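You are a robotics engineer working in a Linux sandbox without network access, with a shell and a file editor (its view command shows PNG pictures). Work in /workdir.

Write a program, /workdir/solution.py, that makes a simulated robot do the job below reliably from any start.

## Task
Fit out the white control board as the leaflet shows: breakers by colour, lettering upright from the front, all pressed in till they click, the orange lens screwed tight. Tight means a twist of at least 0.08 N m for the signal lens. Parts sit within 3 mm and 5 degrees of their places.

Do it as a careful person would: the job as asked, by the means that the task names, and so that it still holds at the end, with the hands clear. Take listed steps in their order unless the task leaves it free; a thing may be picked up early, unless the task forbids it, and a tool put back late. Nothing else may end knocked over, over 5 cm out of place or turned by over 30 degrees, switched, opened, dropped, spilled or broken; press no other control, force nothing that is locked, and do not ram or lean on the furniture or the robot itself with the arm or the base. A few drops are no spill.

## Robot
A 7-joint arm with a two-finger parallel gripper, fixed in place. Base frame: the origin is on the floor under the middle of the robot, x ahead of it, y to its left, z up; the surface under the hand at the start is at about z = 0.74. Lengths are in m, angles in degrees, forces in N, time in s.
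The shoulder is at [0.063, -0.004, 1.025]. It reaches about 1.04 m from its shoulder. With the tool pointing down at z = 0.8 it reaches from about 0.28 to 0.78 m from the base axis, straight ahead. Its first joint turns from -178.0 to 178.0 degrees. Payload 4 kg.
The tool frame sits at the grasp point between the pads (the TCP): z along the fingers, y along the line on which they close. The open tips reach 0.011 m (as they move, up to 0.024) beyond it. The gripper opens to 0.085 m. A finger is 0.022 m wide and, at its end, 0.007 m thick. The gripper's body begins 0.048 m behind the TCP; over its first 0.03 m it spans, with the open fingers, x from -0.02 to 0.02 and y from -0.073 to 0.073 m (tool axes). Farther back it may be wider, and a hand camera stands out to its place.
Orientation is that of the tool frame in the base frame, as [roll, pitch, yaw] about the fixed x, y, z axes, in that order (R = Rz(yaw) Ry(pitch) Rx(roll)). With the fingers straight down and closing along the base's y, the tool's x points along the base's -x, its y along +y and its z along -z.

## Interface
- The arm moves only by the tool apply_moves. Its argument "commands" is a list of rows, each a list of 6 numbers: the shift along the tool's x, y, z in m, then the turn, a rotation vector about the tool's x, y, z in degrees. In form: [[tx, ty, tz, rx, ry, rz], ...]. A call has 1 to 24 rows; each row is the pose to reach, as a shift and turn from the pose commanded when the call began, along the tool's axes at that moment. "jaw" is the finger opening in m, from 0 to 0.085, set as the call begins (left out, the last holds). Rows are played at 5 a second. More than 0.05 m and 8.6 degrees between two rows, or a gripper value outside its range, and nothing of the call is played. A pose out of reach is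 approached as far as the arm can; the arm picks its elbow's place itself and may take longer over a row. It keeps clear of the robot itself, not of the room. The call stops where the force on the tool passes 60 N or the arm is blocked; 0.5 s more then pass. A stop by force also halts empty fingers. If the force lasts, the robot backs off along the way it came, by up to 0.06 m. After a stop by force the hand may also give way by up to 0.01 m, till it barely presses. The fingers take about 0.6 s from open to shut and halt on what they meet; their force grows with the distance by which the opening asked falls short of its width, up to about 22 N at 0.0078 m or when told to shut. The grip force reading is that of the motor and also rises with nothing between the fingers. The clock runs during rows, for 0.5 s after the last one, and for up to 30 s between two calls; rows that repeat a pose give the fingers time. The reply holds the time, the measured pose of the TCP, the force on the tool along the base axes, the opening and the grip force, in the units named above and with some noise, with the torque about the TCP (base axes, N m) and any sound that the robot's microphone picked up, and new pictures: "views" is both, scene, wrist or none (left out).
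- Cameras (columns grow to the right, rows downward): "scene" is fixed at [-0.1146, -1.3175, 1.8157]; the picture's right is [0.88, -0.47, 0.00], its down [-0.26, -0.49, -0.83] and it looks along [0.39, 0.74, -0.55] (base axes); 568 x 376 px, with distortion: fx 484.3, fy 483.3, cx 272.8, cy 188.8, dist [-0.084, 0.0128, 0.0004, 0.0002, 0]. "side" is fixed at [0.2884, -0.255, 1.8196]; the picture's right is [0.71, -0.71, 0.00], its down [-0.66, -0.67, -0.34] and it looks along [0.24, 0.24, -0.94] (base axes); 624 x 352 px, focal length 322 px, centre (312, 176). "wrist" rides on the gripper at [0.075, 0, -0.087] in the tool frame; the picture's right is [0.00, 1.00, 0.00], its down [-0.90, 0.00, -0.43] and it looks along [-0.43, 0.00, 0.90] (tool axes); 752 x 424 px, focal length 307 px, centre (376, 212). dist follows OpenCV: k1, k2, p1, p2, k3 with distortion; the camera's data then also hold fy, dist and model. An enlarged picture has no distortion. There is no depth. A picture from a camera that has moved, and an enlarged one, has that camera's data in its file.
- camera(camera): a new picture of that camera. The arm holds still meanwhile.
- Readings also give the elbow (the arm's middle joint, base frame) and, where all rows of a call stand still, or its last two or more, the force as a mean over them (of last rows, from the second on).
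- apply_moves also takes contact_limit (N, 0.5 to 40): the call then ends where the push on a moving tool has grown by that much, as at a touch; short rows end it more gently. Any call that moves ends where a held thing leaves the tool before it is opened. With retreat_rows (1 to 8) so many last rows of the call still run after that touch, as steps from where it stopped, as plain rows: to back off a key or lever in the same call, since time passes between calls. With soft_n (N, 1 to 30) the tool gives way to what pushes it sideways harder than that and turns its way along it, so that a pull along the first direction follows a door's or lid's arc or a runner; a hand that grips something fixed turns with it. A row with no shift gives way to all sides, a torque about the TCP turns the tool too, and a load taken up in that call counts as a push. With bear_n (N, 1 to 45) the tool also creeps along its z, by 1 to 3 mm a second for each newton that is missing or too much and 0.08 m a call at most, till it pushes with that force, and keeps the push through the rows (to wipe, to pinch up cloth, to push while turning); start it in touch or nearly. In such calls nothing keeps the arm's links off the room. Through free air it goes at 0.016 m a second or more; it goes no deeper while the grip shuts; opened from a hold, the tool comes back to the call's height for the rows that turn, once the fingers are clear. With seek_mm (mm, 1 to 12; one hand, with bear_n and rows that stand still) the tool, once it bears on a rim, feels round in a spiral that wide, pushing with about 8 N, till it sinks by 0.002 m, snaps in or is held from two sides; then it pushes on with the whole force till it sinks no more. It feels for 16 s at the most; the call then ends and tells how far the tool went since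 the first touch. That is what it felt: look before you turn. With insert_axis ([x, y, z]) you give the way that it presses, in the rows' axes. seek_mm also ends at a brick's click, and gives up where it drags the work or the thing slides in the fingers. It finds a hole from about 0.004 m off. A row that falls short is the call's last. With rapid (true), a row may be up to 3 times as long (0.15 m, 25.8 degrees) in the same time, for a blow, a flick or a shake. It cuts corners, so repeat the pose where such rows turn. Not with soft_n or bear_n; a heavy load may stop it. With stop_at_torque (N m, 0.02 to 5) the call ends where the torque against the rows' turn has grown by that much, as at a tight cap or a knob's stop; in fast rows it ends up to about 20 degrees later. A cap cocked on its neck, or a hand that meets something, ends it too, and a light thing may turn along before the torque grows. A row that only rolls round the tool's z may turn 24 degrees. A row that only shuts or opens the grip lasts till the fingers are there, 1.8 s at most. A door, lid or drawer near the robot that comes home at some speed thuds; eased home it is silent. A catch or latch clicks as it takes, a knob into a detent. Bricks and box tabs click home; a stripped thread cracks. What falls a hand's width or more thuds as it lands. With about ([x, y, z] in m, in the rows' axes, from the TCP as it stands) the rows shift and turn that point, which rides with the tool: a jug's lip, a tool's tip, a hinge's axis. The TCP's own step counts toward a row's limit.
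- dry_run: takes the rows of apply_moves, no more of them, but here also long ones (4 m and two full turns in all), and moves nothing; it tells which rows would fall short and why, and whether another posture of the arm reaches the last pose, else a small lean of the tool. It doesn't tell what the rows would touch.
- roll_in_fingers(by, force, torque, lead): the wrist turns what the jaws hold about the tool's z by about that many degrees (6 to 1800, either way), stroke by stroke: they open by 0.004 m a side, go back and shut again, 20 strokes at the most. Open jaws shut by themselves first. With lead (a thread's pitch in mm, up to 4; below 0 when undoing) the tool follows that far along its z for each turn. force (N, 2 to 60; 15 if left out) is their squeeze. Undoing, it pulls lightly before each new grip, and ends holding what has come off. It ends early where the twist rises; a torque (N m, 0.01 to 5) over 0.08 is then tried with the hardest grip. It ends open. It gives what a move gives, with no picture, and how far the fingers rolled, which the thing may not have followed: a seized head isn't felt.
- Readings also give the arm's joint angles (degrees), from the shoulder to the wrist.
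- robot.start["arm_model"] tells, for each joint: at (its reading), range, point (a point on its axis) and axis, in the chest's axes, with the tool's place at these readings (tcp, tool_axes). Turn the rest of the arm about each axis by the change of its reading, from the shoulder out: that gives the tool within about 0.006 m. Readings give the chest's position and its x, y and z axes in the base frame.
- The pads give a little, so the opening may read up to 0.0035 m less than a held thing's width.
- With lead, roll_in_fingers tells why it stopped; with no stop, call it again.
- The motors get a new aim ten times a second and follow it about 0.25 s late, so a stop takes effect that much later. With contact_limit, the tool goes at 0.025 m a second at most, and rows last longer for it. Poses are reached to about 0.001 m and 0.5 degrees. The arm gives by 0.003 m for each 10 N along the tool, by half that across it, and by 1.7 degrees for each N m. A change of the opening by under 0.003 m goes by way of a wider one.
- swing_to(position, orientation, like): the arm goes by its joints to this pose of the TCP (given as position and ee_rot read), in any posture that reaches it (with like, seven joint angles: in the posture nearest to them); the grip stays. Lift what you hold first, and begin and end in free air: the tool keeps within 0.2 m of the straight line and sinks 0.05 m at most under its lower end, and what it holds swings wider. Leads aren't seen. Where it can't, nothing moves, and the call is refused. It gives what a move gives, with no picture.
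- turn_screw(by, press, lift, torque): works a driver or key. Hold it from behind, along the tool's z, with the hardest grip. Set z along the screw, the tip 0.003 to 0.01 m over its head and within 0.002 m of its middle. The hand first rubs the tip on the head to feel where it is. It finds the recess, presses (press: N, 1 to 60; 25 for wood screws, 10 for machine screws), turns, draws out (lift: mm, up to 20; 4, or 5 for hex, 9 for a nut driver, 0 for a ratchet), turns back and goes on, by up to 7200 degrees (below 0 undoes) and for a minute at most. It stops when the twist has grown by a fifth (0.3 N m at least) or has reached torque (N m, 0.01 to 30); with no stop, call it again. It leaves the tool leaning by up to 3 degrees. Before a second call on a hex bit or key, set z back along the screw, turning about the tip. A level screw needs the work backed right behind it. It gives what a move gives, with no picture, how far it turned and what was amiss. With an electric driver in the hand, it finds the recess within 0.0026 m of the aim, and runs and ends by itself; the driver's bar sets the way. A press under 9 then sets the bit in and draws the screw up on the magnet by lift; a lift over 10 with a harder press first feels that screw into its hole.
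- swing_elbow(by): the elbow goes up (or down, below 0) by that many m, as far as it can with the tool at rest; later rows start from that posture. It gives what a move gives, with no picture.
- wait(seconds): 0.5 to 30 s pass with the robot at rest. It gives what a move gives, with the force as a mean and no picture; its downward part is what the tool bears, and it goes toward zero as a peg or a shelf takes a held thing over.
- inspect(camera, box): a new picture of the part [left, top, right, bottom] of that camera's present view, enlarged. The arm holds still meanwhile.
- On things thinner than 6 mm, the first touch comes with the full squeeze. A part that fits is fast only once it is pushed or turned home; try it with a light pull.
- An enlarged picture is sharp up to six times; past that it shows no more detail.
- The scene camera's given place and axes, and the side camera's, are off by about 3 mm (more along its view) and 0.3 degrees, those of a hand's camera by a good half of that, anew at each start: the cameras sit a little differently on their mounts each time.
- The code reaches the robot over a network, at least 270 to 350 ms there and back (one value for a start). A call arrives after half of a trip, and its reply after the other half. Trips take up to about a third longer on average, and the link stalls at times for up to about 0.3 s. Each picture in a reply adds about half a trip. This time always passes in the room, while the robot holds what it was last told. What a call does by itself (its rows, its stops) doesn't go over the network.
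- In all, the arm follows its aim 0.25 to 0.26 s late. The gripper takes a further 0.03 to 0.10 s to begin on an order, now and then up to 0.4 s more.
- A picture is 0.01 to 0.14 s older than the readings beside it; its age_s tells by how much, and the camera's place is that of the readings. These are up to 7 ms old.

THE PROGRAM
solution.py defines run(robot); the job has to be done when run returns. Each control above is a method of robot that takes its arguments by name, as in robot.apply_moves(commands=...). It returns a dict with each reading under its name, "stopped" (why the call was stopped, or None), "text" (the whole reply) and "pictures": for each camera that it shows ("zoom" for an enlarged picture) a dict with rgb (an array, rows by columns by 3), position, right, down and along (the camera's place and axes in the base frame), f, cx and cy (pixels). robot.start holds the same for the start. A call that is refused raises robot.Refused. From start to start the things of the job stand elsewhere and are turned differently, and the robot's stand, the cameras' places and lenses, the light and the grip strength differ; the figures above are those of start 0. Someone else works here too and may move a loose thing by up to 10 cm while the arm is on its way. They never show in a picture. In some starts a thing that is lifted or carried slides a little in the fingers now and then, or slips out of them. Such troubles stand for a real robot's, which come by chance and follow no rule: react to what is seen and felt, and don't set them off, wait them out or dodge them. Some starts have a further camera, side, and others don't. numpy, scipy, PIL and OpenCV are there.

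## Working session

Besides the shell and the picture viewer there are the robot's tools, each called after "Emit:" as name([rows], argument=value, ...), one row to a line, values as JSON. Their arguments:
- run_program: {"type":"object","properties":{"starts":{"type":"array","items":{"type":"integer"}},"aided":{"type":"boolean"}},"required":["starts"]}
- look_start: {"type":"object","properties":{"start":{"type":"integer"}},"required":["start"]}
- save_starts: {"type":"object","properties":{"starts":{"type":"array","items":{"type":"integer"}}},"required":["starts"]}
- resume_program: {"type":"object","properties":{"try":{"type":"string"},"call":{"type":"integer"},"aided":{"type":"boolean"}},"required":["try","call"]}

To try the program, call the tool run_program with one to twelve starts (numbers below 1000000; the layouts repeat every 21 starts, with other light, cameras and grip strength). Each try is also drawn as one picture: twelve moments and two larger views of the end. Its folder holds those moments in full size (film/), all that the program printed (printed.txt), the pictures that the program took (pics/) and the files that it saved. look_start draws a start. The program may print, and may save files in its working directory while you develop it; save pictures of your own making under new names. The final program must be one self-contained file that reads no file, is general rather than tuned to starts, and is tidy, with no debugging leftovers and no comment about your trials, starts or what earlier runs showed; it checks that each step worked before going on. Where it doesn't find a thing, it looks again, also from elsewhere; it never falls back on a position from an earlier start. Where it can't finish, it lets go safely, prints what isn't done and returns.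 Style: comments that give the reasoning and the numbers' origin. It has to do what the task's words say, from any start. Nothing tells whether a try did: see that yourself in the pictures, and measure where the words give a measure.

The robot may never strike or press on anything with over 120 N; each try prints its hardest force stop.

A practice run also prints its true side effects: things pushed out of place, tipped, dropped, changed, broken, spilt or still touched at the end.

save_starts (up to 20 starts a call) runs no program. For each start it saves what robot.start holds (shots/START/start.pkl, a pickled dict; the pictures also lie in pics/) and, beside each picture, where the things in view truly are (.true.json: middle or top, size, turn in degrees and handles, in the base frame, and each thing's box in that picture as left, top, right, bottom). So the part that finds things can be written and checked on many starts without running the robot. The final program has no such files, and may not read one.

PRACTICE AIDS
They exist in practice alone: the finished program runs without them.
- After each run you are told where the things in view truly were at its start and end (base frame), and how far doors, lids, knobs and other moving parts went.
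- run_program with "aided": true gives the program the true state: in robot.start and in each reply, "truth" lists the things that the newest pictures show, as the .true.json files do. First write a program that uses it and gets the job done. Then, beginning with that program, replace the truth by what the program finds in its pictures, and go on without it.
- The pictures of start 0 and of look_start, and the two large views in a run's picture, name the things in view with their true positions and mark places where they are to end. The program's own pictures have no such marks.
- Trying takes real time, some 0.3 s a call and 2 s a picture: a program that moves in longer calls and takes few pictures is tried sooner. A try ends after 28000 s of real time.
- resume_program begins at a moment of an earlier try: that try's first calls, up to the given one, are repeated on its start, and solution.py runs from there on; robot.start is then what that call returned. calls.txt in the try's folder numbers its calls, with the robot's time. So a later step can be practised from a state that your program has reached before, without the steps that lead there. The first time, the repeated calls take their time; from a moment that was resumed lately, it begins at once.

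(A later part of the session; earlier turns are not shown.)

View /workdir/m.png

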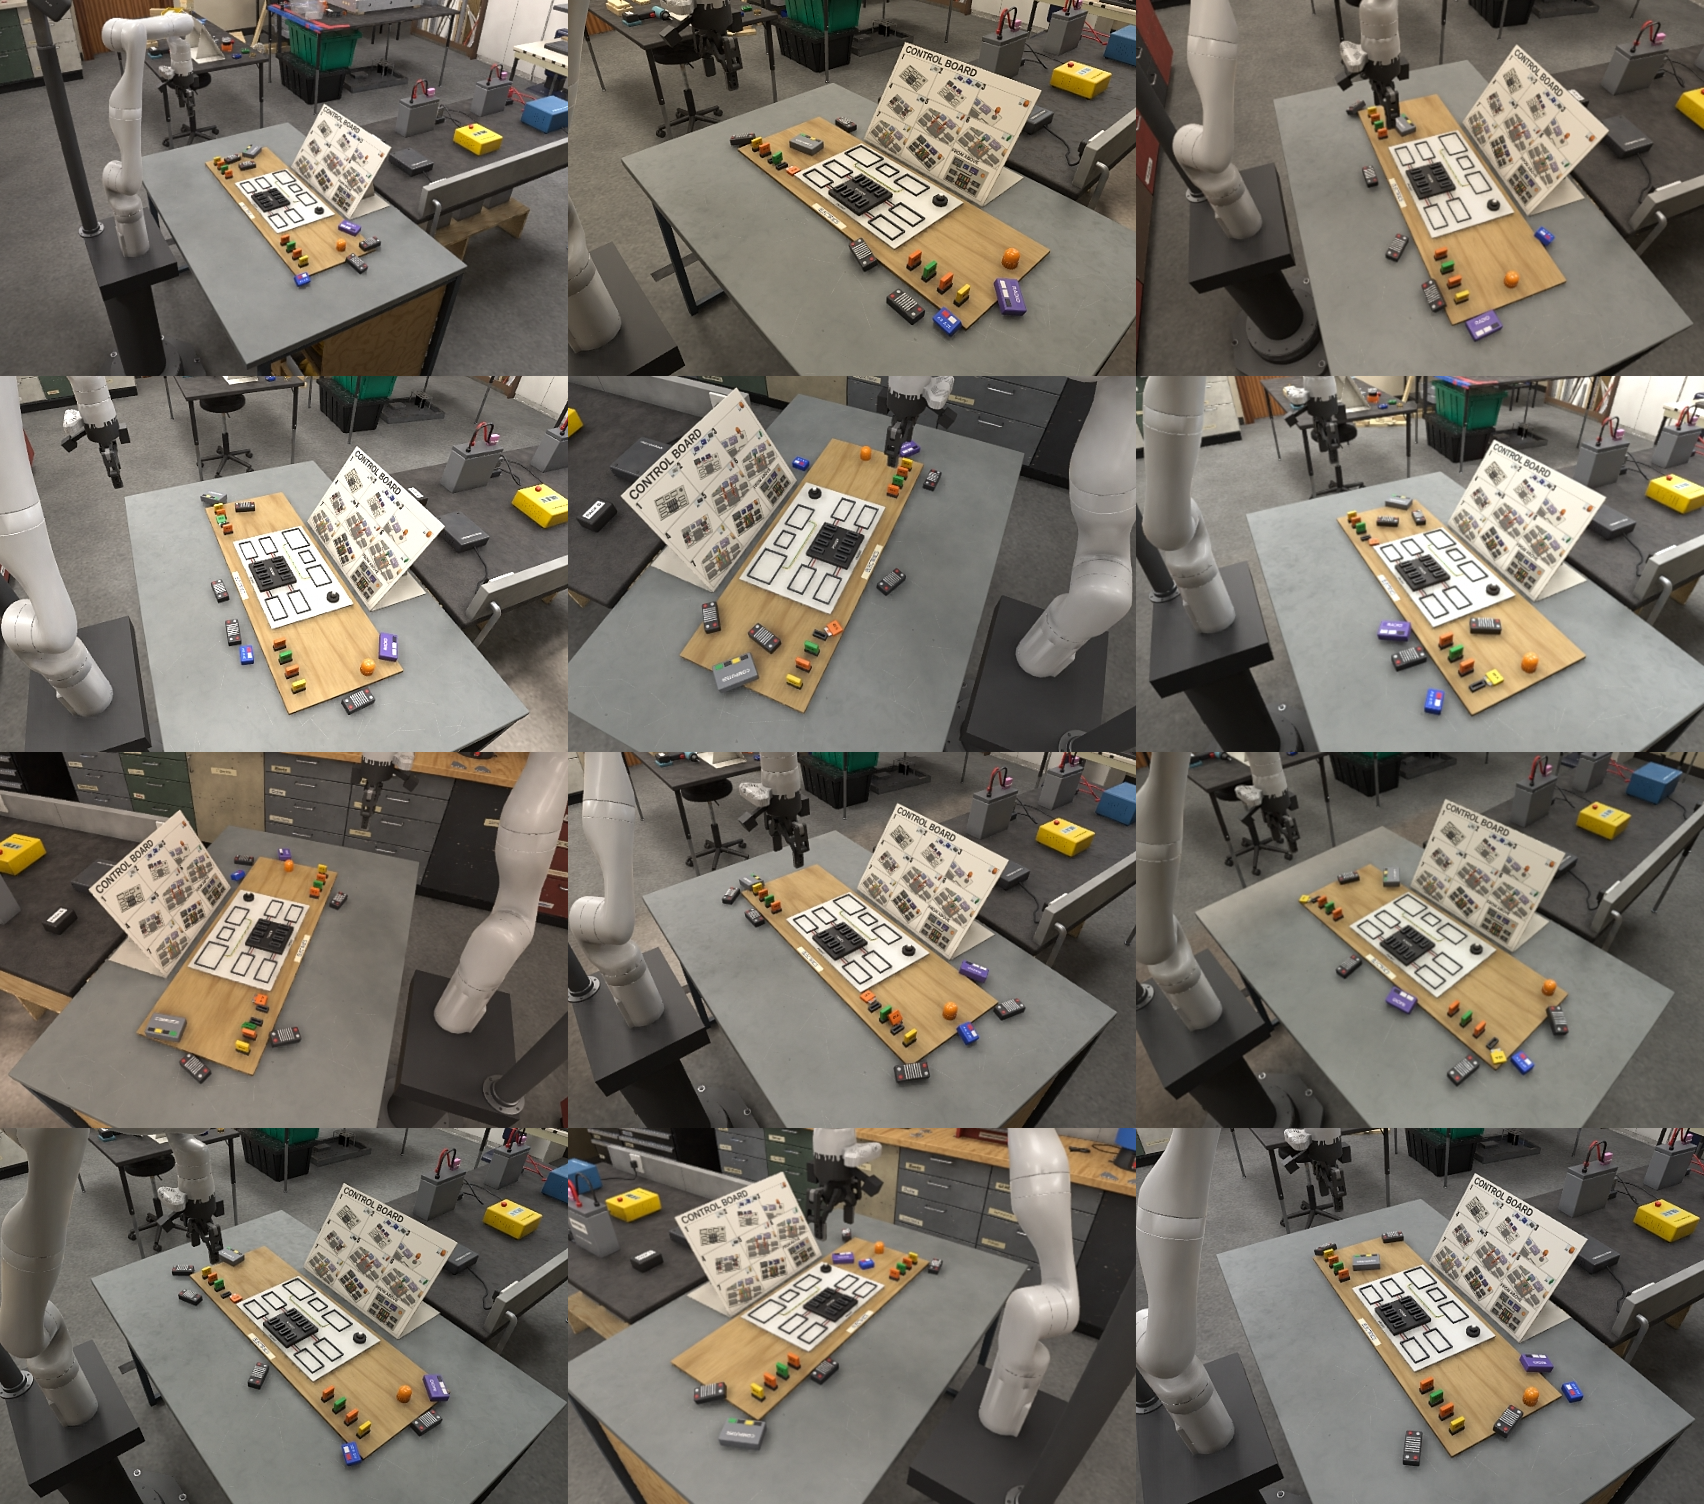

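```bash
cd /workdir; mkdir -p dev; cat > dev/base.py <<'E'
import numpy as np, cv2, pickle, time
from scipy.spatial.transform import Rotation as Rot
def pose_of(r):
    return np.array(r['position'],float), Rot.from_euler('xyz', r['ee_rot'], degrees=True).as_matrix()
def down(yaw=0, pitch=0):
    # tool down, closing along base y at yaw 0; pitch>0 tips the fingers forward (+x)
    return (Rot.from_euler('z',yaw,degrees=True)*Rot.from_euler('y',-pitch,degrees=True)).as_matrix() @ np.diag([-1.,1,-1])
class Arm:
    def __init__(s, robot):
        s.r=robot; s.last=robot.start; s.p,s.R=pose_of(robot.start); s.n=0
    def go(s,p,R=None,step=0.045,ang=8,hold=0,**kw):
        p=np.array(p,float); R=s.R if R is None else R
        while True:
            d=s.R.T@(p-s.p); rv=Rot.from_matrix(s.R.T@R).as_rotvec(degrees=True)
            n=int(max(1,np.ceil(np.linalg.norm(d)/step),np.ceil(np.linalg.norm(rv)/ang)))
            m=min(n,24-hold)
            rows=[list(d*(i/n))+list(rv*(i/n)) for i in range(1,m+1)]
            rows+= [rows[-1]]*hold
            s.last=s.r.apply_moves(commands=[[float(x) for x in r] for r in rows],**kw)
            if s.last['stopped']:
                print('STOP',s.last['stopped']); s.p,s.R=pose_of(s.last); return s.last
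            s.p=s.p+s.R@(d*m/n); s.R=s.R@Rot.from_rotvec(rv*m/n,degrees=True).as_matrix()
            if m==n: return s.last
    def save(s,r,name):
        pickle.dump(r,open(name+'.pkl','wb'))
E
cat > dev/e1.py <<'E'
def run(robot):
    a=Arm(robot)
    print([m for m in dir(robot) if not m.startswith('_')])
    y0=0.01
    a.go([0.55,y0,1.08],down())
    a.go([0.66,y0,1.02],down(0,25))
    r=robot.camera(camera='wrist'); print(r['text']); a.save(r,'leaf')
    for box in ([200,0,552,200],[200,100,552,300]):
        r=robot.inspect(camera='wrist',box=box); print(r['text'], {k:(v.shape if k=='rgb' else v) for k,v in r['pictures']['zoom'].items()})
    a.go([0.58,y0,0.95],down(0,-15))
    r=robot.camera(camera='wrist'); print(r['text']); a.save(r,'board')
    r=robot.inspect(camera='wrist',box=[200,50,552,250])
E
cat dev/base.py dev/e1.py > solution.py
```

```text
(no output)
```

Emit:
run_program(starts=[0], aided=true)

```text
start 0: the program ran to its end; ended at 10 s after 8 calls; force stops 0; side effects: none; picture: runs/004_start0/film.png
truly, at the start (base frame, m): orange breaker middle [0.512, 0.245, 0.77], turned -90.0 degrees; green breaker middle [0.512, -0.265, 0.77], turned -90.0 degrees; yellow breaker middle [0.512, 0.365, 0.77], turned -90.0 degrees; orange breaker middle [0.512, -0.305, 0.77], turned -90.0 degrees; orange breaker middle [0.512, 0.325, 0.77], turned -90.0 degrees; yellow breaker middle [0.512, -0.345, 0.77], turned -90.0 degrees; green breaker middle [0.512, 0.285, 0.77], turned -90.0 degrees; orange breaker middle [0.512, -0.225, 0.77], turned -90.0 degrees; speed controller middle [0.58, 0.362, 0.763], turned 11.0 degrees; speed controller middle [0.613, 0.283, 0.763], turned -4.0 degrees; speed controller middle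 [0.665, -0.422, 0.758], turned -79.0 degrees; speed controller middle [0.758, -0.368, 0.763], turned 1.0 degrees; robot computer middle [0.683, 0.381, 0.763], turned -143.0 degrees; voltage regulator middle [0.474, -0.401, 0.757], turned 179.0 degrees; robot radio middle [0.748, -0.265, 0.761], turned -63.0 degrees; signal lens middle [0.665, -0.333, 0.77], turned 16.0 degrees
truly, at the end (base frame, m): orange breaker middle [0.512, 0.245, 0.77], turned -90.0 degrees; green breaker middle [0.512, -0.265, 0.77], turned -90.0 degrees; yellow breaker middle [0.512, 0.365, 0.77], turned -90.0 degrees; orange breaker middle [0.512, -0.305, 0.77], turned -90.0 degrees; orange breaker middle [0.512, 0.325, 0.77], turned -90.0 degrees; yellow breaker middle [0.512, -0.345, 0.77], turned -90.0 degrees; green breaker middle [0.512, 0.285, 0.77], turned -90.0 degrees; orange breaker middle [0.512, -0.225, 0.77], turned -90.0 degrees; speed controller middle [0.58, 0.362, 0.763], turned 11.0 degrees; speed controller middle [0.613, 0.283, 0.763], turned -4.0 degrees; speed controller middle [0.665, -0.422, 0.758], turned -79.0 degrees; speed controller middle [0.758, -0.368, 0.763], turned 1.0 degrees; robot computer middle [0.683, 0.381, 0.763], turned -143.0 degrees; voltage regulator middle [0.474, -0.401, 0.757], turned 179.0 degrees; robot radio middle [0.748, -0.265, 0.761], turned -63.0 degrees; signal lens middle [0.665, -0.333, 0.77], turned 16.0 degrees
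['Refused', 'start']
taken
2.12 times; it has an f, cx and cy of its own {'position': array([0.5549, 0.0094, 1.0673]), 'right': array([ 0.0026,  1.    , -0.0016]), 'down': array([ 6.404e-01, -5.000e-04,  7.681e-01]), 'along': array([ 0.7681, -0.003 , -0.6404]), 'f': 650.4, 'cx': 376.0, 'cy': 449.4, 'age_s': 0.122, 'rgb': (424, 752, 3)}
2.12 times; it has an f, cx and cy of its own {'position': array([0.5549, 0.0094, 1.0672]), 'right': array([ 0.0026,  1.    , -0.0016]), 'down': array([ 6.404e-01, -5.000e-04,  7.680e-01]), 'along': array([ 0.768 , -0.003 , -0.6404]), 'f': 650.4, 'cx': 376.0, 'cy': 237.4, 'age_s': 0.123, 'rgb': (424, 752, 3)}
taken
```

```bash
cd /workdir; ls -R runs/004_start0; cat runs/004_start0/calls.txt | cut -c1-250
```

```text
runs/004_start0:
board.pkl
calls.txt
film
film.png
leaf.pkl
pics
printed.txt
solution.py

runs/004_start0/film:
00_0s.png
01_0s.png
02_0s.png
03_5s.png
04_5s.png
05_5s.png
06_5s.png
07_5s.png
08_5s.png
09_10s.png
10_10s.png
11_10s.png

runs/004_start0/pics:
000_scene.json
000_scene.png
000_side.json
000_side.png
000_wrist.json
000_wrist.png
004_wrist.json
004_wrist.png
005_zoom.json
005_zoom.png
006_zoom.json
006_zoom.png
008_wrist.json
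008_wrist.png
009_zoom.json
009_zoom.png
1 3.1 s apply_moves
2 5.5 s apply_moves
3 5.8 s camera
4 6.3 s inspect
5 6.7 s inspect
6 8.7 s apply_moves
7 9.0 s camera
8 9.5 s inspect
```

View /workdir/runs/004_start0/pics/004_wrist.png

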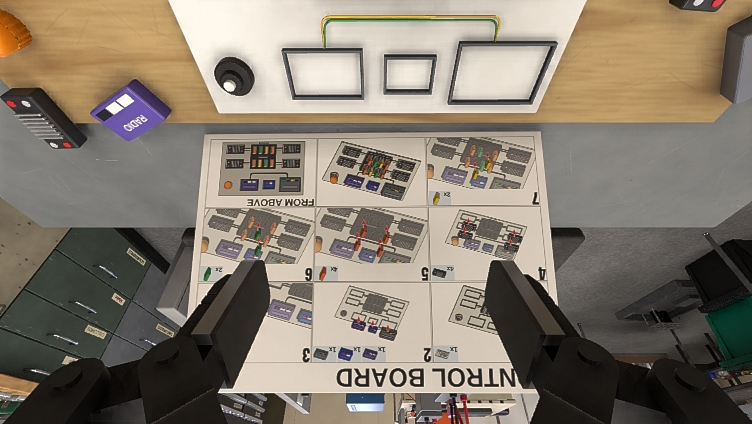

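View /workdir/runs/004_start0/pics/006_zoom.png

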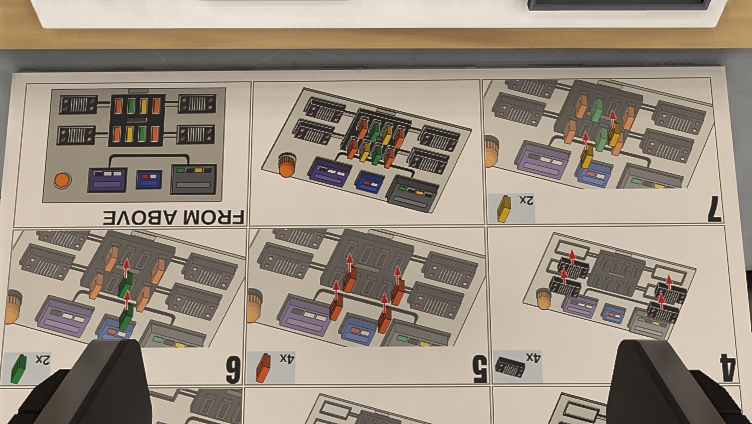

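View /workdir/runs/004_start0/pics/008_wrist.png

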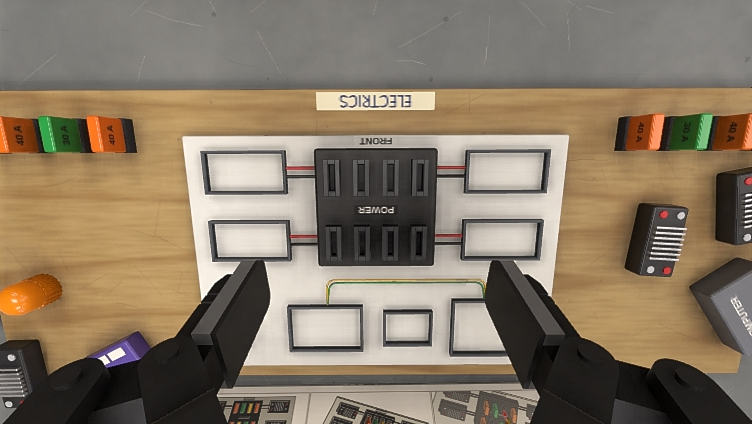

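```bash
cd /workdir; cat > dev/e1.py <<'E'
def proj(c,P):
    d=np.array(P)-c['position']; z=d@c['along']
    return np.array([c['cx']+c['f']*(d@c['right'])/z, c['cy']+c['f']*(d@c['down'])/z])
def run(robot):
    a=Arm(robot)
    T=robot.start['truth']
    print(robot.start.keys())
    br=[t['centre'] for t in T if 'breaker' in t['name'] and t['tilt']==0 and t['yaw']==-90]
    print(br)
    x0=br[0][0]-0.512; y0=0.01
    a.go([0.55+x0,y0,1.08],down())
    a.go([0.68+x0,y0,1.06],down(0,45))
    r=robot.camera(camera='wrist'); a.save(r,'leaf')
    for j in range(3):
      for i in range(3):
        cx=376+(i-1)*115; cy=45+j*80
        r=robot.inspect(camera='wrist',box=[cx-80,cy-45,cx+80,cy+45]); a.save(r,f'z{j}{i}')
E
cat dev/base.py dev/e1.py > solution.py
```

```text
(no output)
```

Emit:
run_program(starts=[0], aided=true)

```text
start 0: the program ran to its end; ended at 11 s after 12 calls; force stops 0; side effects: none; picture: runs/005_start0/film.png
truly, at the start (base frame, m): orange breaker middle [0.512, 0.245, 0.77], turned -90.0 degrees; green breaker middle [0.512, -0.265, 0.77], turned -90.0 degrees; yellow breaker middle [0.512, 0.365, 0.77], turned -90.0 degrees; orange breaker middle [0.512, -0.305, 0.77], turned -90.0 degrees; orange breaker middle [0.512, 0.325, 0.77], turned -90.0 degrees; yellow breaker middle [0.512, -0.345, 0.77], turned -90.0 degrees; green breaker middle [0.512, 0.285, 0.77], turned -90.0 degrees; orange breaker middle [0.512, -0.225, 0.77], turned -90.0 degrees; speed controller middle [0.58, 0.362, 0.763], turned 11.0 degrees; speed controller middle [0.613, 0.283, 0.763], turned -4.0 degrees; speed controller middle [0.665, -0.422, 0.758], turned -79.0 degrees; speed controller middle [0.758, -0.368, 0.763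], turned 1.0 degrees; robot computer middle [0.683, 0.381, 0.763], turned -143.0 degrees; voltage regulator middle [0.474, -0.401, 0.757], turned 179.0 degrees; robot radio middle [0.748, -0.265, 0.761], turned -63.0 degrees; signal lens middle [0.665, -0.333, 0.77], turned 16.0 degrees
truly, at the end (base frame, m): orange breaker middle [0.512, 0.245, 0.77], turned -90.0 degrees; green breaker middle [0.512, -0.265, 0.77], turned -90.0 degrees; yellow breaker middle [0.512, 0.365, 0.77], turned -90.0 degrees; orange breaker middle [0.512, -0.305, 0.77], turned -90.0 degrees; orange breaker middle [0.512, 0.325, 0.77], turned -90.0 degrees; yellow breaker middle [0.512, -0.345, 0.77], turned -90.0 degrees; green breaker middle [0.512, 0.285, 0.77], turned -90.0 degrees; orange breaker middle [0.512, -0.225, 0.77], turned -90.0 degrees; speed controller middle [0.58, 0.362, 0.763], turned 11.0 degrees; speed controller middle [0.613, 0.283, 0.763], turned -4.0 degrees; speed controller middle [0.665, -0.422, 0.758], turned -79.0 degrees; speed controller middle [0.758, -0.368, 0.763], turned 1.0 degrees; robot computer middle [0.683, 0.381, 0.763], turned -143.0 degrees; voltage regulator middle [0.474, -0.401, 0.757], turned 179.0 degrees; robot radio middle [0.748, -0.265, 0.761], turned -63.0 degrees; signal lens middle [0.665, -0.333, 0.77], turned 16.0 degrees
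dict_keys(['stopped', 'text', 'time', 'position', 'ee_rot', 'force', 'moment', 'opening', 'grasp_force', 'joint angles', 'elbow', 'chest position', 'chest axes', 'truth', 'pictures', 'arm_model'])
[[0.512, 0.245, 0.77], [0.512, -0.265, 0.77], [0.512, 0.365, 0.77], [0.512, -0.305, 0.77], [0.512, 0.325, 0.77], [0.512, -0.345, 0.77], [0.512, 0.285, 0.77], [0.512, -0.225, 0.77]]
```

```bash
cd /workdir; python3 -c "
import pickle,cv2,numpy as np
d='runs/005_start0/'
M=np.vstack([np.hstack([pickle.load(open(d+f'z{j}{i}.pkl','rb'))['pictures']['zoom']['rgb'] for i in range(3)]) for j in range(3)])
cv2.imwrite('m.png',M[::-1,::-1,::-1])
"
```

```text
(no output)
```

View /workdir/m.png

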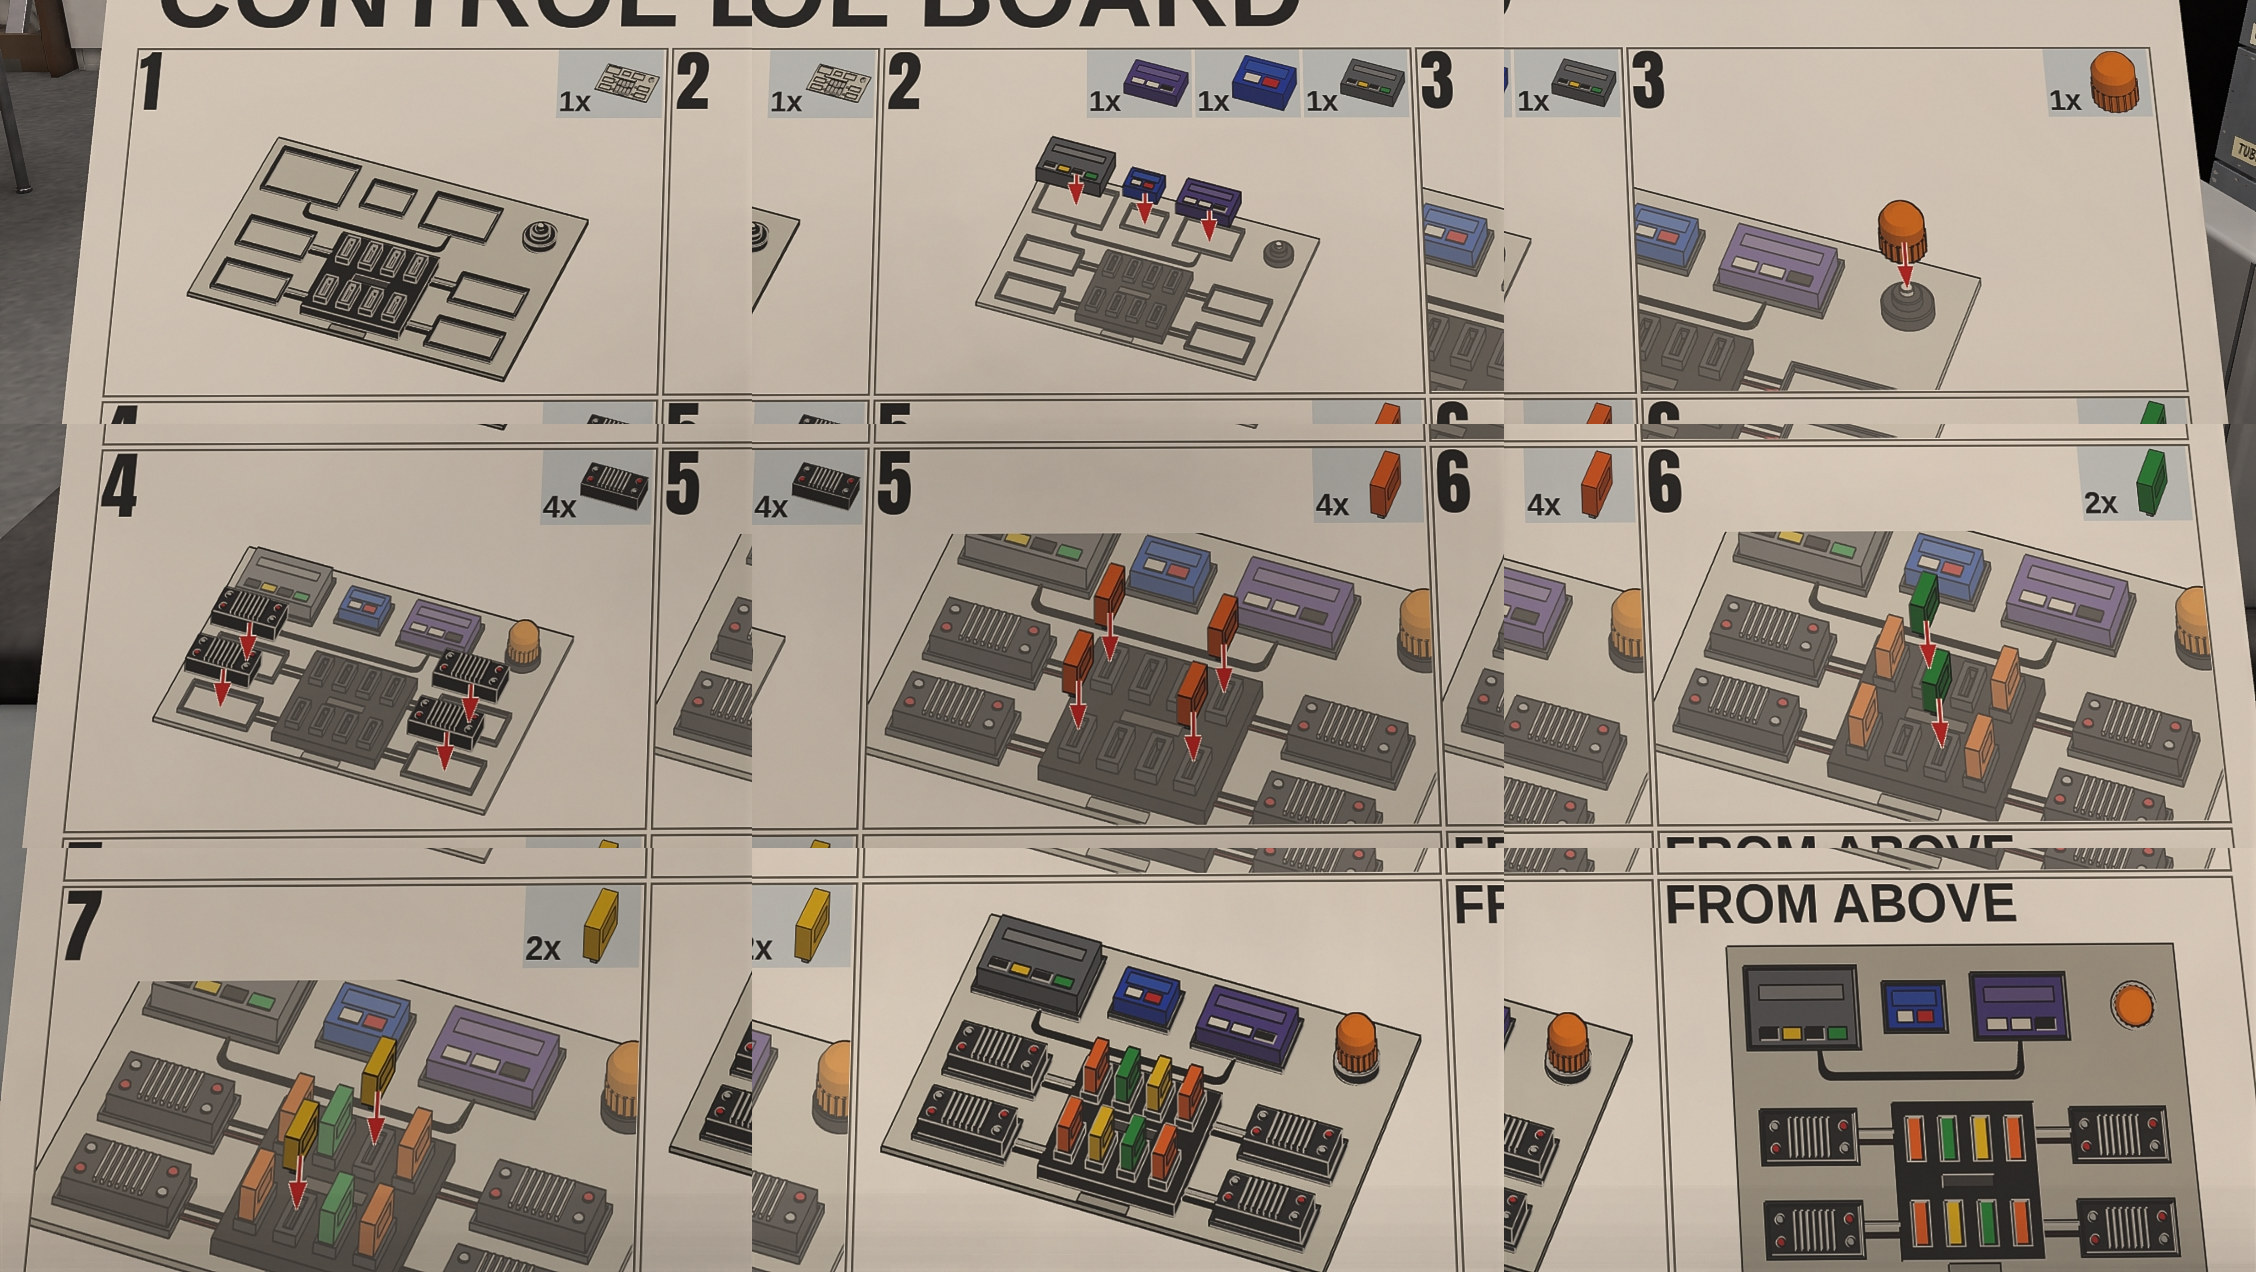

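```bash
cd /workdir; cat >> dev/base.py <<'E'
def proj(c,P):
    d=np.array(P,float)-c['position']; z=d@c['along']
    return np.stack([c['cx']+c['f']*(d@c['right'])/z, c['cy']+c['f']*(d@c['down'])/z],-1)
CAMP=np.array([0.075,0,-0.087]); CAMA=np.array([-0.4297,0,0.9029]); CAMD=np.array([-0.9029,0,-0.4297]); CAMR=np.array([0,1.,0])
def look(a,P,R,dist,zoom,name,v=150):
    # put P on pixel (376,v) at the given distance, and zoom on it
    ray=CAMA+CAMD*(v-212)/306.8; ray/=np.linalg.norm(ray)
    a.go(np.array(P)-R@(CAMP+ray*dist),R,views='none')
    w,h=376/zoom,212/zoom
    r=a.r.inspect(camera='wrist',box=[376-w,v-h,376+w,v+h]); a.save(r,name); return r
E
cat > dev/e1.py <<'E'
def run(robot):
    a=Arm(robot)
    a.go([0.5,0.01,1.05],down())
    look(a,[0.62,0.01,0.755],down(0,-14),0.30,1.7,'b0')
    look(a,[0.56,0.01,0.765],down(0,-14),0.22,3,'b1')
    look(a,[0.56,0.01,0.765],down(0,20),0.22,3,'b2')
    look(a,[0.56,0.01,0.765],down(90,20),0.22,3,'b3')
    look(a,[0.69,-0.11,0.765],down(0,25),0.22,6,'s0')
    look(a,[0.69,-0.11,0.765],down(0,-14),0.22,6,'s1')
    look(a,[0.69,0.01,0.755],down(0,20),0.22,4,'f0')
    look(a,[0.665,-0.333,0.77],down(0,25),0.22,6,'l0')
    look(a,[0.748,-0.265,0.761],down(0,5),0.22,4,'r0')
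    look(a,[0.474,-0.401,0.757],down(0,5),0.22,6,'v0')
    look(a,[0.512,-0.285,0.77],down(-60,20),0.22,4,'k0')
    look(a,[0.613,0.283,0.763],down(30,5),0.22,4,'c0')
    look(a,[0.683,0.381,0.763],down(0,5),0.22,4,'p0')
E
cat dev/base.py dev/e1.py > solution.py
```

```text
(no output)
```

Emit:
run_program(starts=[0])

```text
start 0: the program ran to its end; ended at 40 s after 27 calls; force stops 0; side effects: none; picture: runs/006_start0/film.png
truly, at the start (base frame, m): orange breaker middle [0.512, 0.245, 0.77], turned -90.0 degrees; green breaker middle [0.512, -0.265, 0.77], turned -90.0 degrees; yellow breaker middle [0.512, 0.365, 0.77], turned -90.0 degrees; orange breaker middle [0.512, -0.305, 0.77], turned -90.0 degrees; orange breaker middle [0.512, 0.325, 0.77], turned -90.0 degrees; yellow breaker middle [0.512, -0.345, 0.77], turned -90.0 degrees; green breaker middle [0.512, 0.285, 0.77], turned -90.0 degrees; orange breaker middle [0.512, -0.225, 0.77], turned -90.0 degrees; speed controller middle [0.58, 0.362, 0.763], turned 11.0 degrees; speed controller middle [0.613, 0.283, 0.763], turned -4.0 degrees; speed controller middle [0.665, -0.422, 0.758], turned -79.0 degrees; speed controller middle [0.758, -0.368, 0.763], turned 1.0 degrees; robot computer middle [0.683, 0.381, 0.763], turned -143.0 degrees; voltage regulator middle [0.474, -0.401, 0.757], turned 179.0 degrees; robot radio middle [0.748, -0.265, 0.761], turned -63.0 degrees; signal lens middle [0.665, -0.333, 0.77], turned 16.0 degrees
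truly, at the end (base frame, m): orange breaker middle [0.512, 0.245, 0.77], turned -90.0 degrees; green breaker middle [0.512, -0.265, 0.77], turned -90.0 degrees; yellow breaker middle [0.512, 0.365, 0.77], turned -90.0 degrees; orange breaker middle [0.512, -0.305, 0.77], turned -90.0 degrees; orange breaker middle [0.512, 0.325, 0.77], turned -90.0 degrees; yellow breaker middle [0.512, -0.345, 0.77], turned -90.0 degrees; green breaker middle [0.512, 0.285, 0.77], turned -90.0 degrees; orange breaker middle [0.512, -0.225, 0.77], turned -90.0 degrees; speed controller middle [0.58, 0.362, 0.763], turned 11.0 degrees; speed controller middle [0.613, 0.283, 0.763], turned -4.0 degrees; speed controller middle [0.665, -0.422, 0.758], turned -79.0 degrees; speed controller middle [0.758, -0.368, 0.763], turned 1.0 degrees; robot computer middle [0.683, 0.381, 0.763], turned -143.0 degrees; voltage regulator middle [0.474, -0.401, 0.757], turned 179.0 degrees; robot radio middle [0.748, -0.265, 0.761], turned -63.0 degrees; signal lens middle [0.665, -0.333, 0.77], turned 16.0 degrees
```

```bash
cd /workdir; cat > dev/mont.py <<'E'
import pickle,cv2,numpy as np,sys
d=sys.argv[1]; names=sys.argv[3:]; nc=int(sys.argv[2])
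ims=[]
for n in names:
    if n.endswith('.png'): im=cv2.imread(d+'/'+n)[...,::-1]
    else:
        r=pickle.load(open(d+'/'+n+'.pkl','rb')); p=r['pictures']; im=(p.get('zoom') or p['wrist'])['rgb']
    ims.append(cv2.resize(im,(752,424)) if im.shape[:2]!=(424,752) else im)
while len(ims)%nc: ims.append(np.zeros_like(ims[0]))
M=np.vstack([np.hstack(ims[i:i+nc]) for i in range(0,len(ims),nc)])
cv2.imwrite('/workdir/m.png',M[...,::-1])
E
python3 dev/mont.py runs/006_start0 2 b0 b1 b2 b3 s0 s1; cp m.png m1.png;  python3 dev/mont.py runs/006_start0 2 f0 l0 r0 v0 k0 c0 p0; ls -l --time-style=full-iso runs/006_start0/*.pkl
```

```text
-rw-r--r-- 1 agent agent 957206 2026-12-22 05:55:30.595593937 +0000 runs/006_start0/b0.pkl
-rw-r--r-- 1 agent agent 957206 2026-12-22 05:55:34.192653394 +0000 runs/006_start0/b1.pkl
-rw-r--r-- 1 agent agent 957206 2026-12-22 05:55:37.343632496 +0000 runs/006_start0/b2.pkl
-rw-r--r-- 1 agent agent 957206 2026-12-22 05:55:42.363919383 +0000 runs/006_start0/b3.pkl
-rw-r--r-- 1 agent agent 957206 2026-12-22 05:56:12.570610580 +0000 runs/006_start0/c0.pkl
-rw-r--r-- 1 agent agent 957206 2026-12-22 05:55:52.928036517 +0000 runs/006_start0/f0.pkl
-rw-r--r-- 1 agent agent 957206 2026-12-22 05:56:06.929521227 +0000 runs/006_start0/k0.pkl
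-rw-r--r-- 1 agent agent 957206 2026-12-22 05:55:56.712242752 +0000 runs/006_start0/l0.pkl
-rw-r--r-- 1 agent agent 957206 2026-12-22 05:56:14.933883934 +0000 runs/006_start0/p0.pkl
-rw-r--r-- 1 agent agent 957206 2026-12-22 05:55:59.729313756 +0000 runs/006_start0/r0.pkl
-rw-r--r-- 1 agent agent 957206 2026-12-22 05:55:46.328737623 +0000 runs/006_start0/s0.pkl
-rw-r--r-- 1 agent agent 957206 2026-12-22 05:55:49.907919045 +0000 runs/006_start0/s1.pkl
-rw-r--r-- 1 agent agent 957206 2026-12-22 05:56:03.503918434 +0000 runs/006_start0/v0.pkl
```

View /workdir/m1.png

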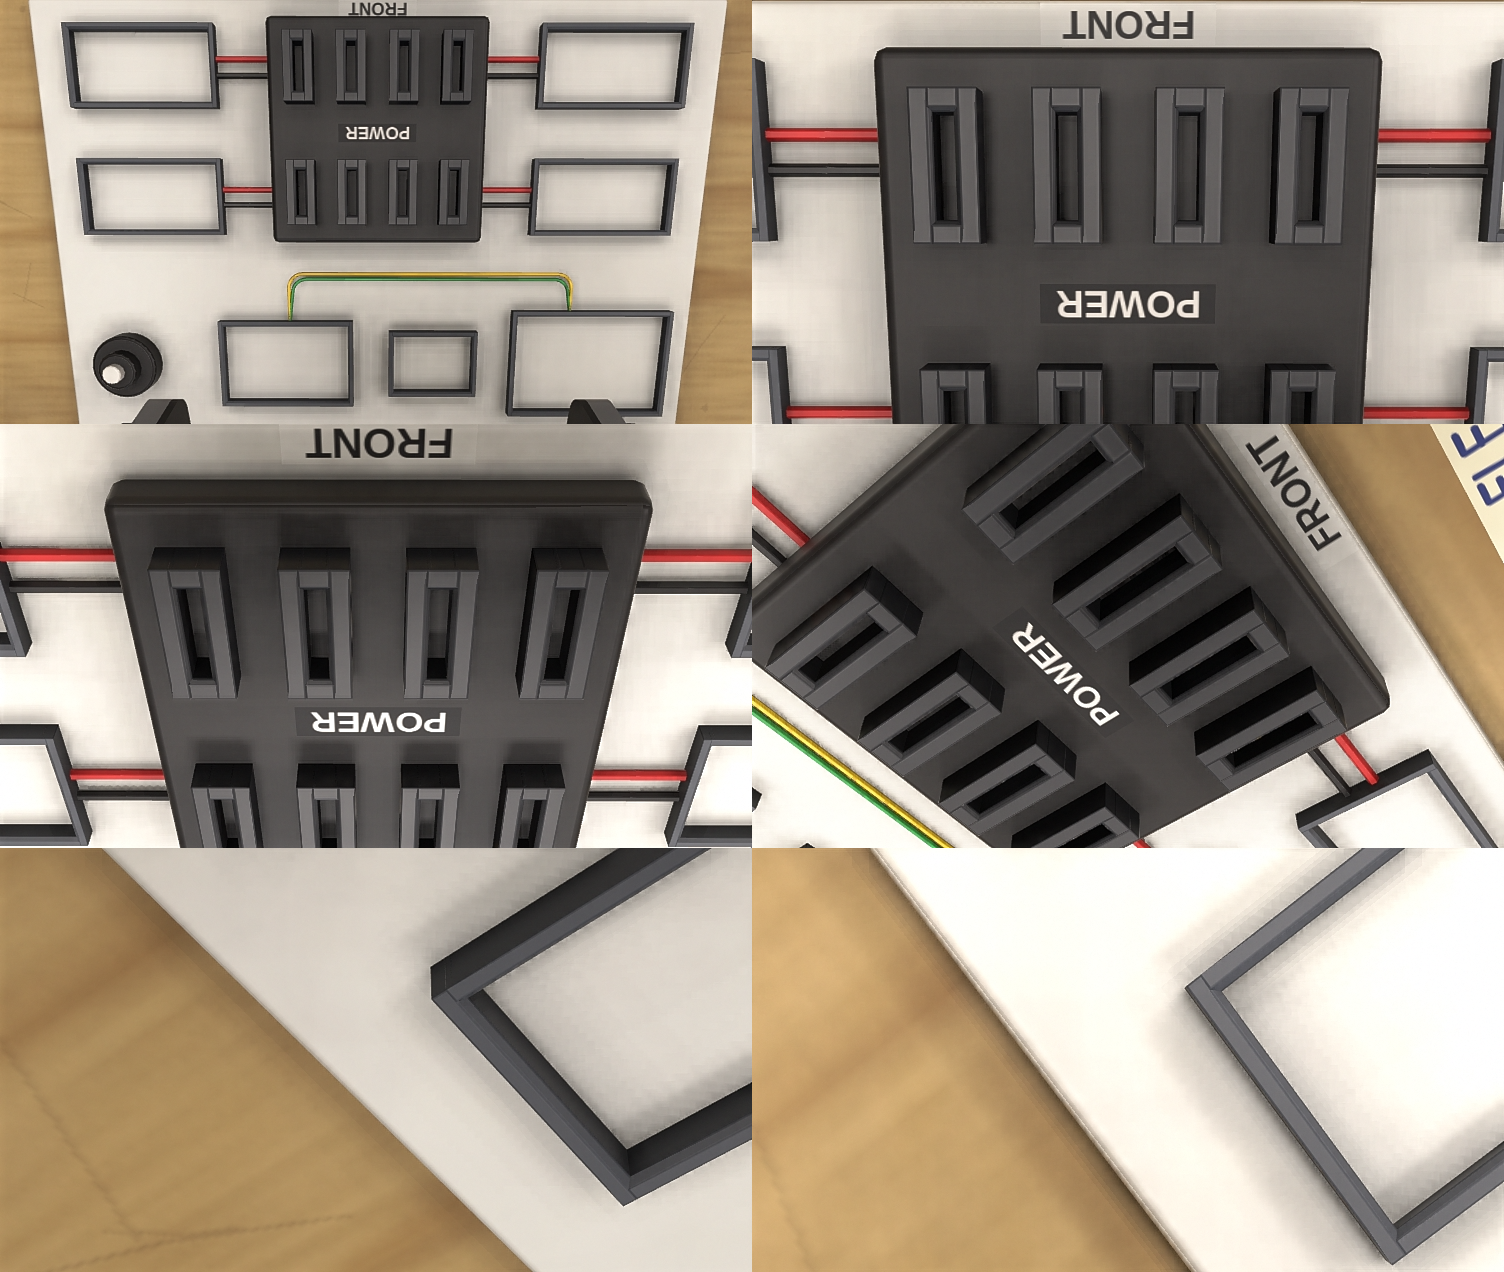

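View /workdir/m.png

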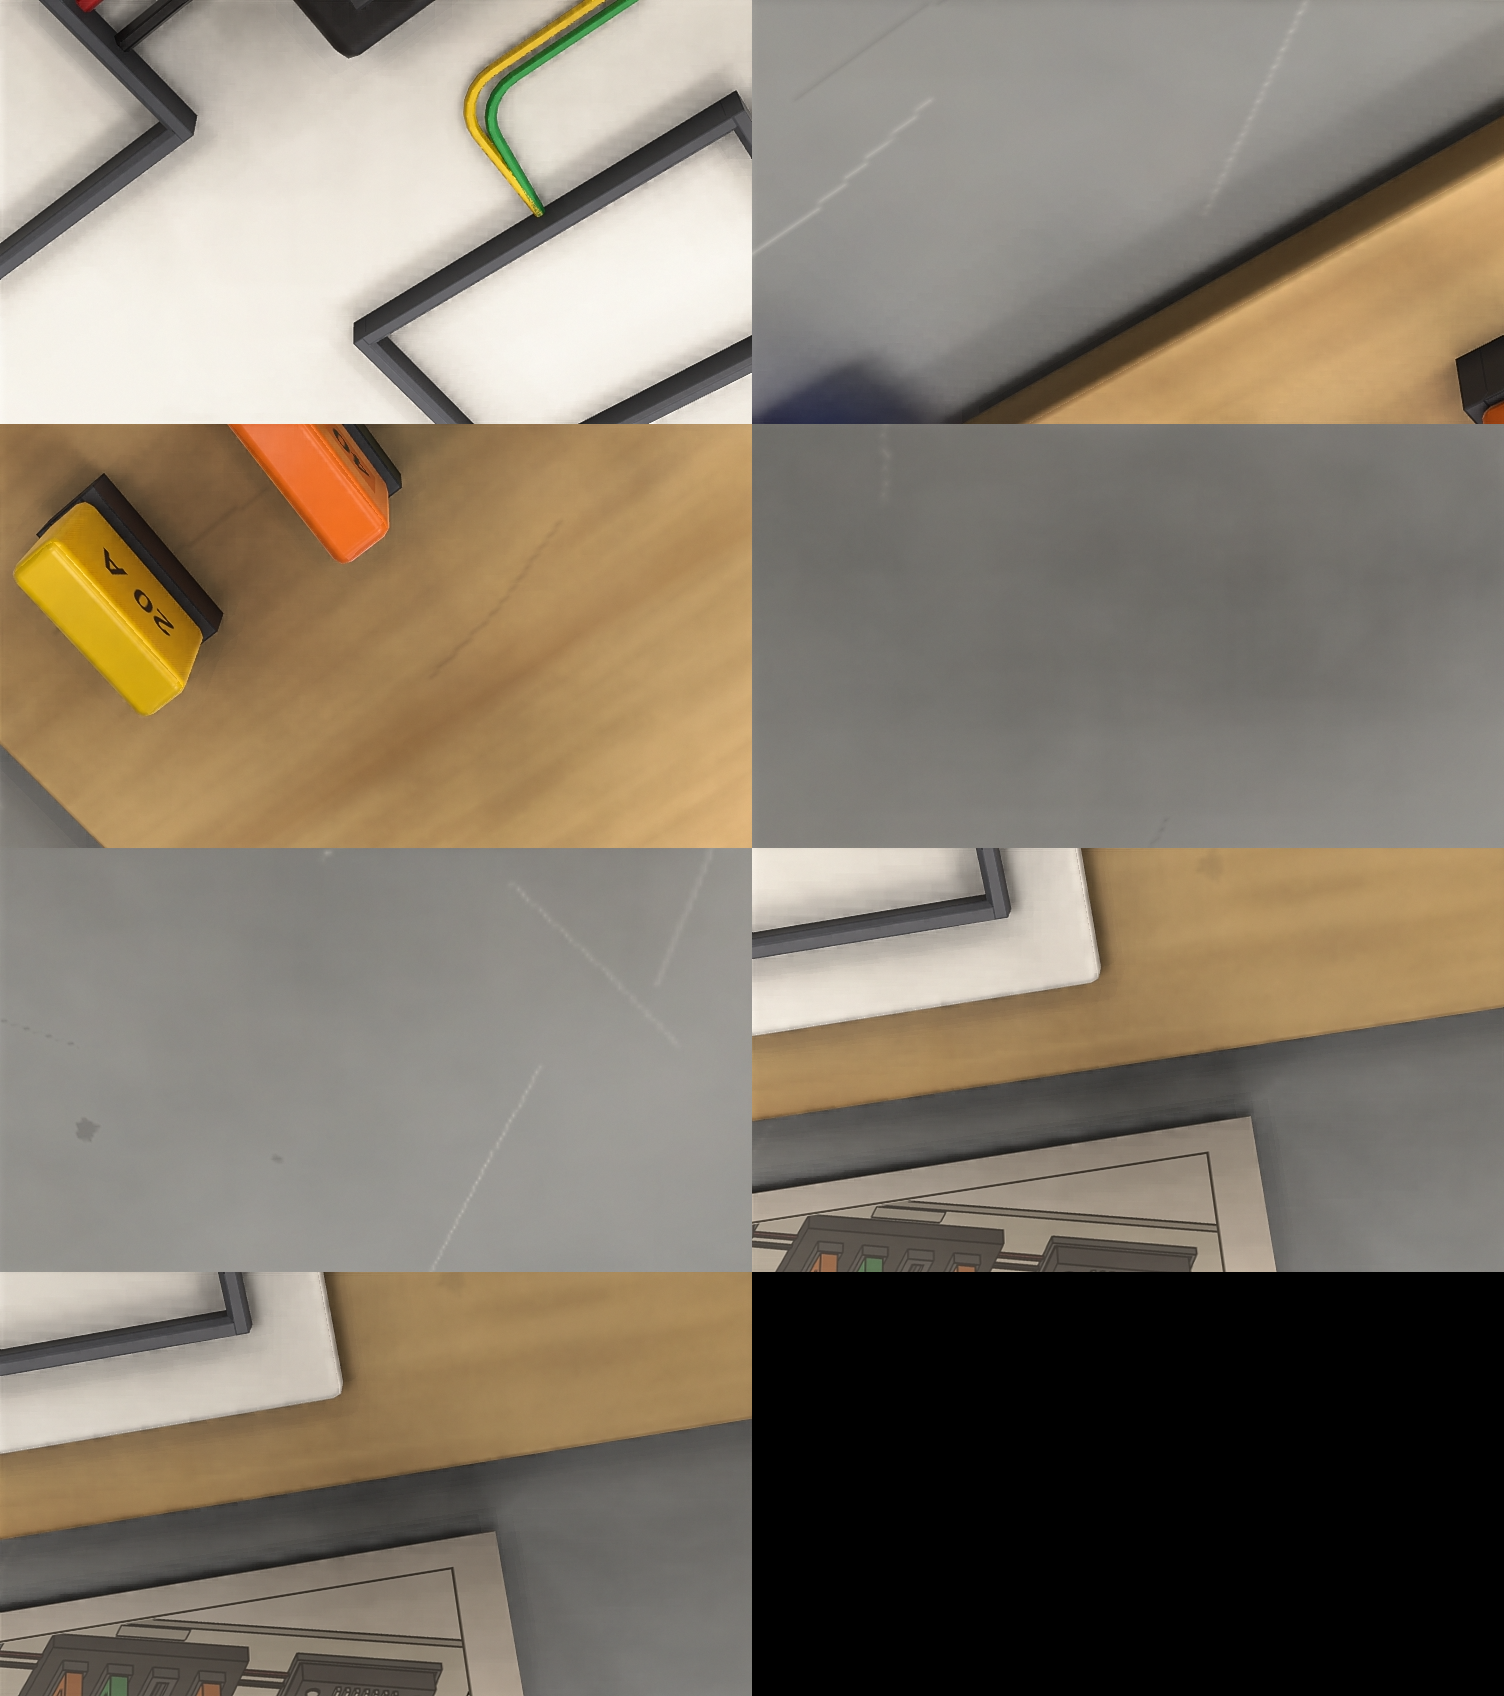

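```bash
cd /workdir; cat runs/006_start0/printed.txt; python3 -c "
import pickle
for n in 'b0 b1 b2 b3 s0 s1'.split():
    r=pickle.load(open('runs/006_start0/'+n+'.pkl','rb')); z=r['pictures']['zoom']; print(n,list(r.keys()),r['text'],z['position'],z['right'],z['along'])
"
```

```text
b0 ['stopped', 'text', '1.70 times; it has an f, cx and cy of its own', 'pictures'] 1.70 times; it has an f, cx and cy of its own [0.62   0.0091 1.055 ] [-4.e-04  1.e+00 -6.e-04] [ 1.974e-01 -5.000e-04 -9.804e-01]
b1 ['stopped', 'text', '3.00 times; it has an f, cx and cy of its own', 'pictures'] 3.00 times; it has an f, cx and cy of its own [0.5595 0.0099 0.9836] [-3.e-04  1.e+00 -3.e-04] [ 1.99e-01 -3.00e-04 -9.80e-01]
b2 ['stopped', 'text', '3.00 times; it has an f, cx and cy of its own', 'pictures'] 3.00 times; it has an f, cx and cy of its own [0.4372 0.0093 0.9472] [ 9.0e-04  1.0e+00 -2.5e-03] [ 0.7129 -0.0023 -0.7013]
b3 ['stopped', 'text', '3.00 times; it has an f, cx and cy of its own', 'pictures'] 3.00 times; it has an f, cx and cy of its own [ 0.4898 -0.0839  0.946 ] [-0.7927  0.6096 -0.0014] [ 0.4347  0.5634 -0.7026]
s0 ['stopped', 'text', '6.00 times; it has an f, cx and cy of its own', 'pictures'] 6.00 times; it has an f, cx and cy of its own [ 0.4853 -0.0754  0.9347] [ 6.13e-01  7.90e-01 -6.00e-04] [ 0.6114 -0.4749 -0.6329]
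s1 ['stopped', 'text', '6.00 times; it has an f, cx and cy of its own', 'pictures'] 6.00 times; it has an f, cx and cy of its own [ 0.5955 -0.1618  0.9843] [0.6093 0.7929 0.0017] [ 0.156  -0.1176 -0.9807]
```

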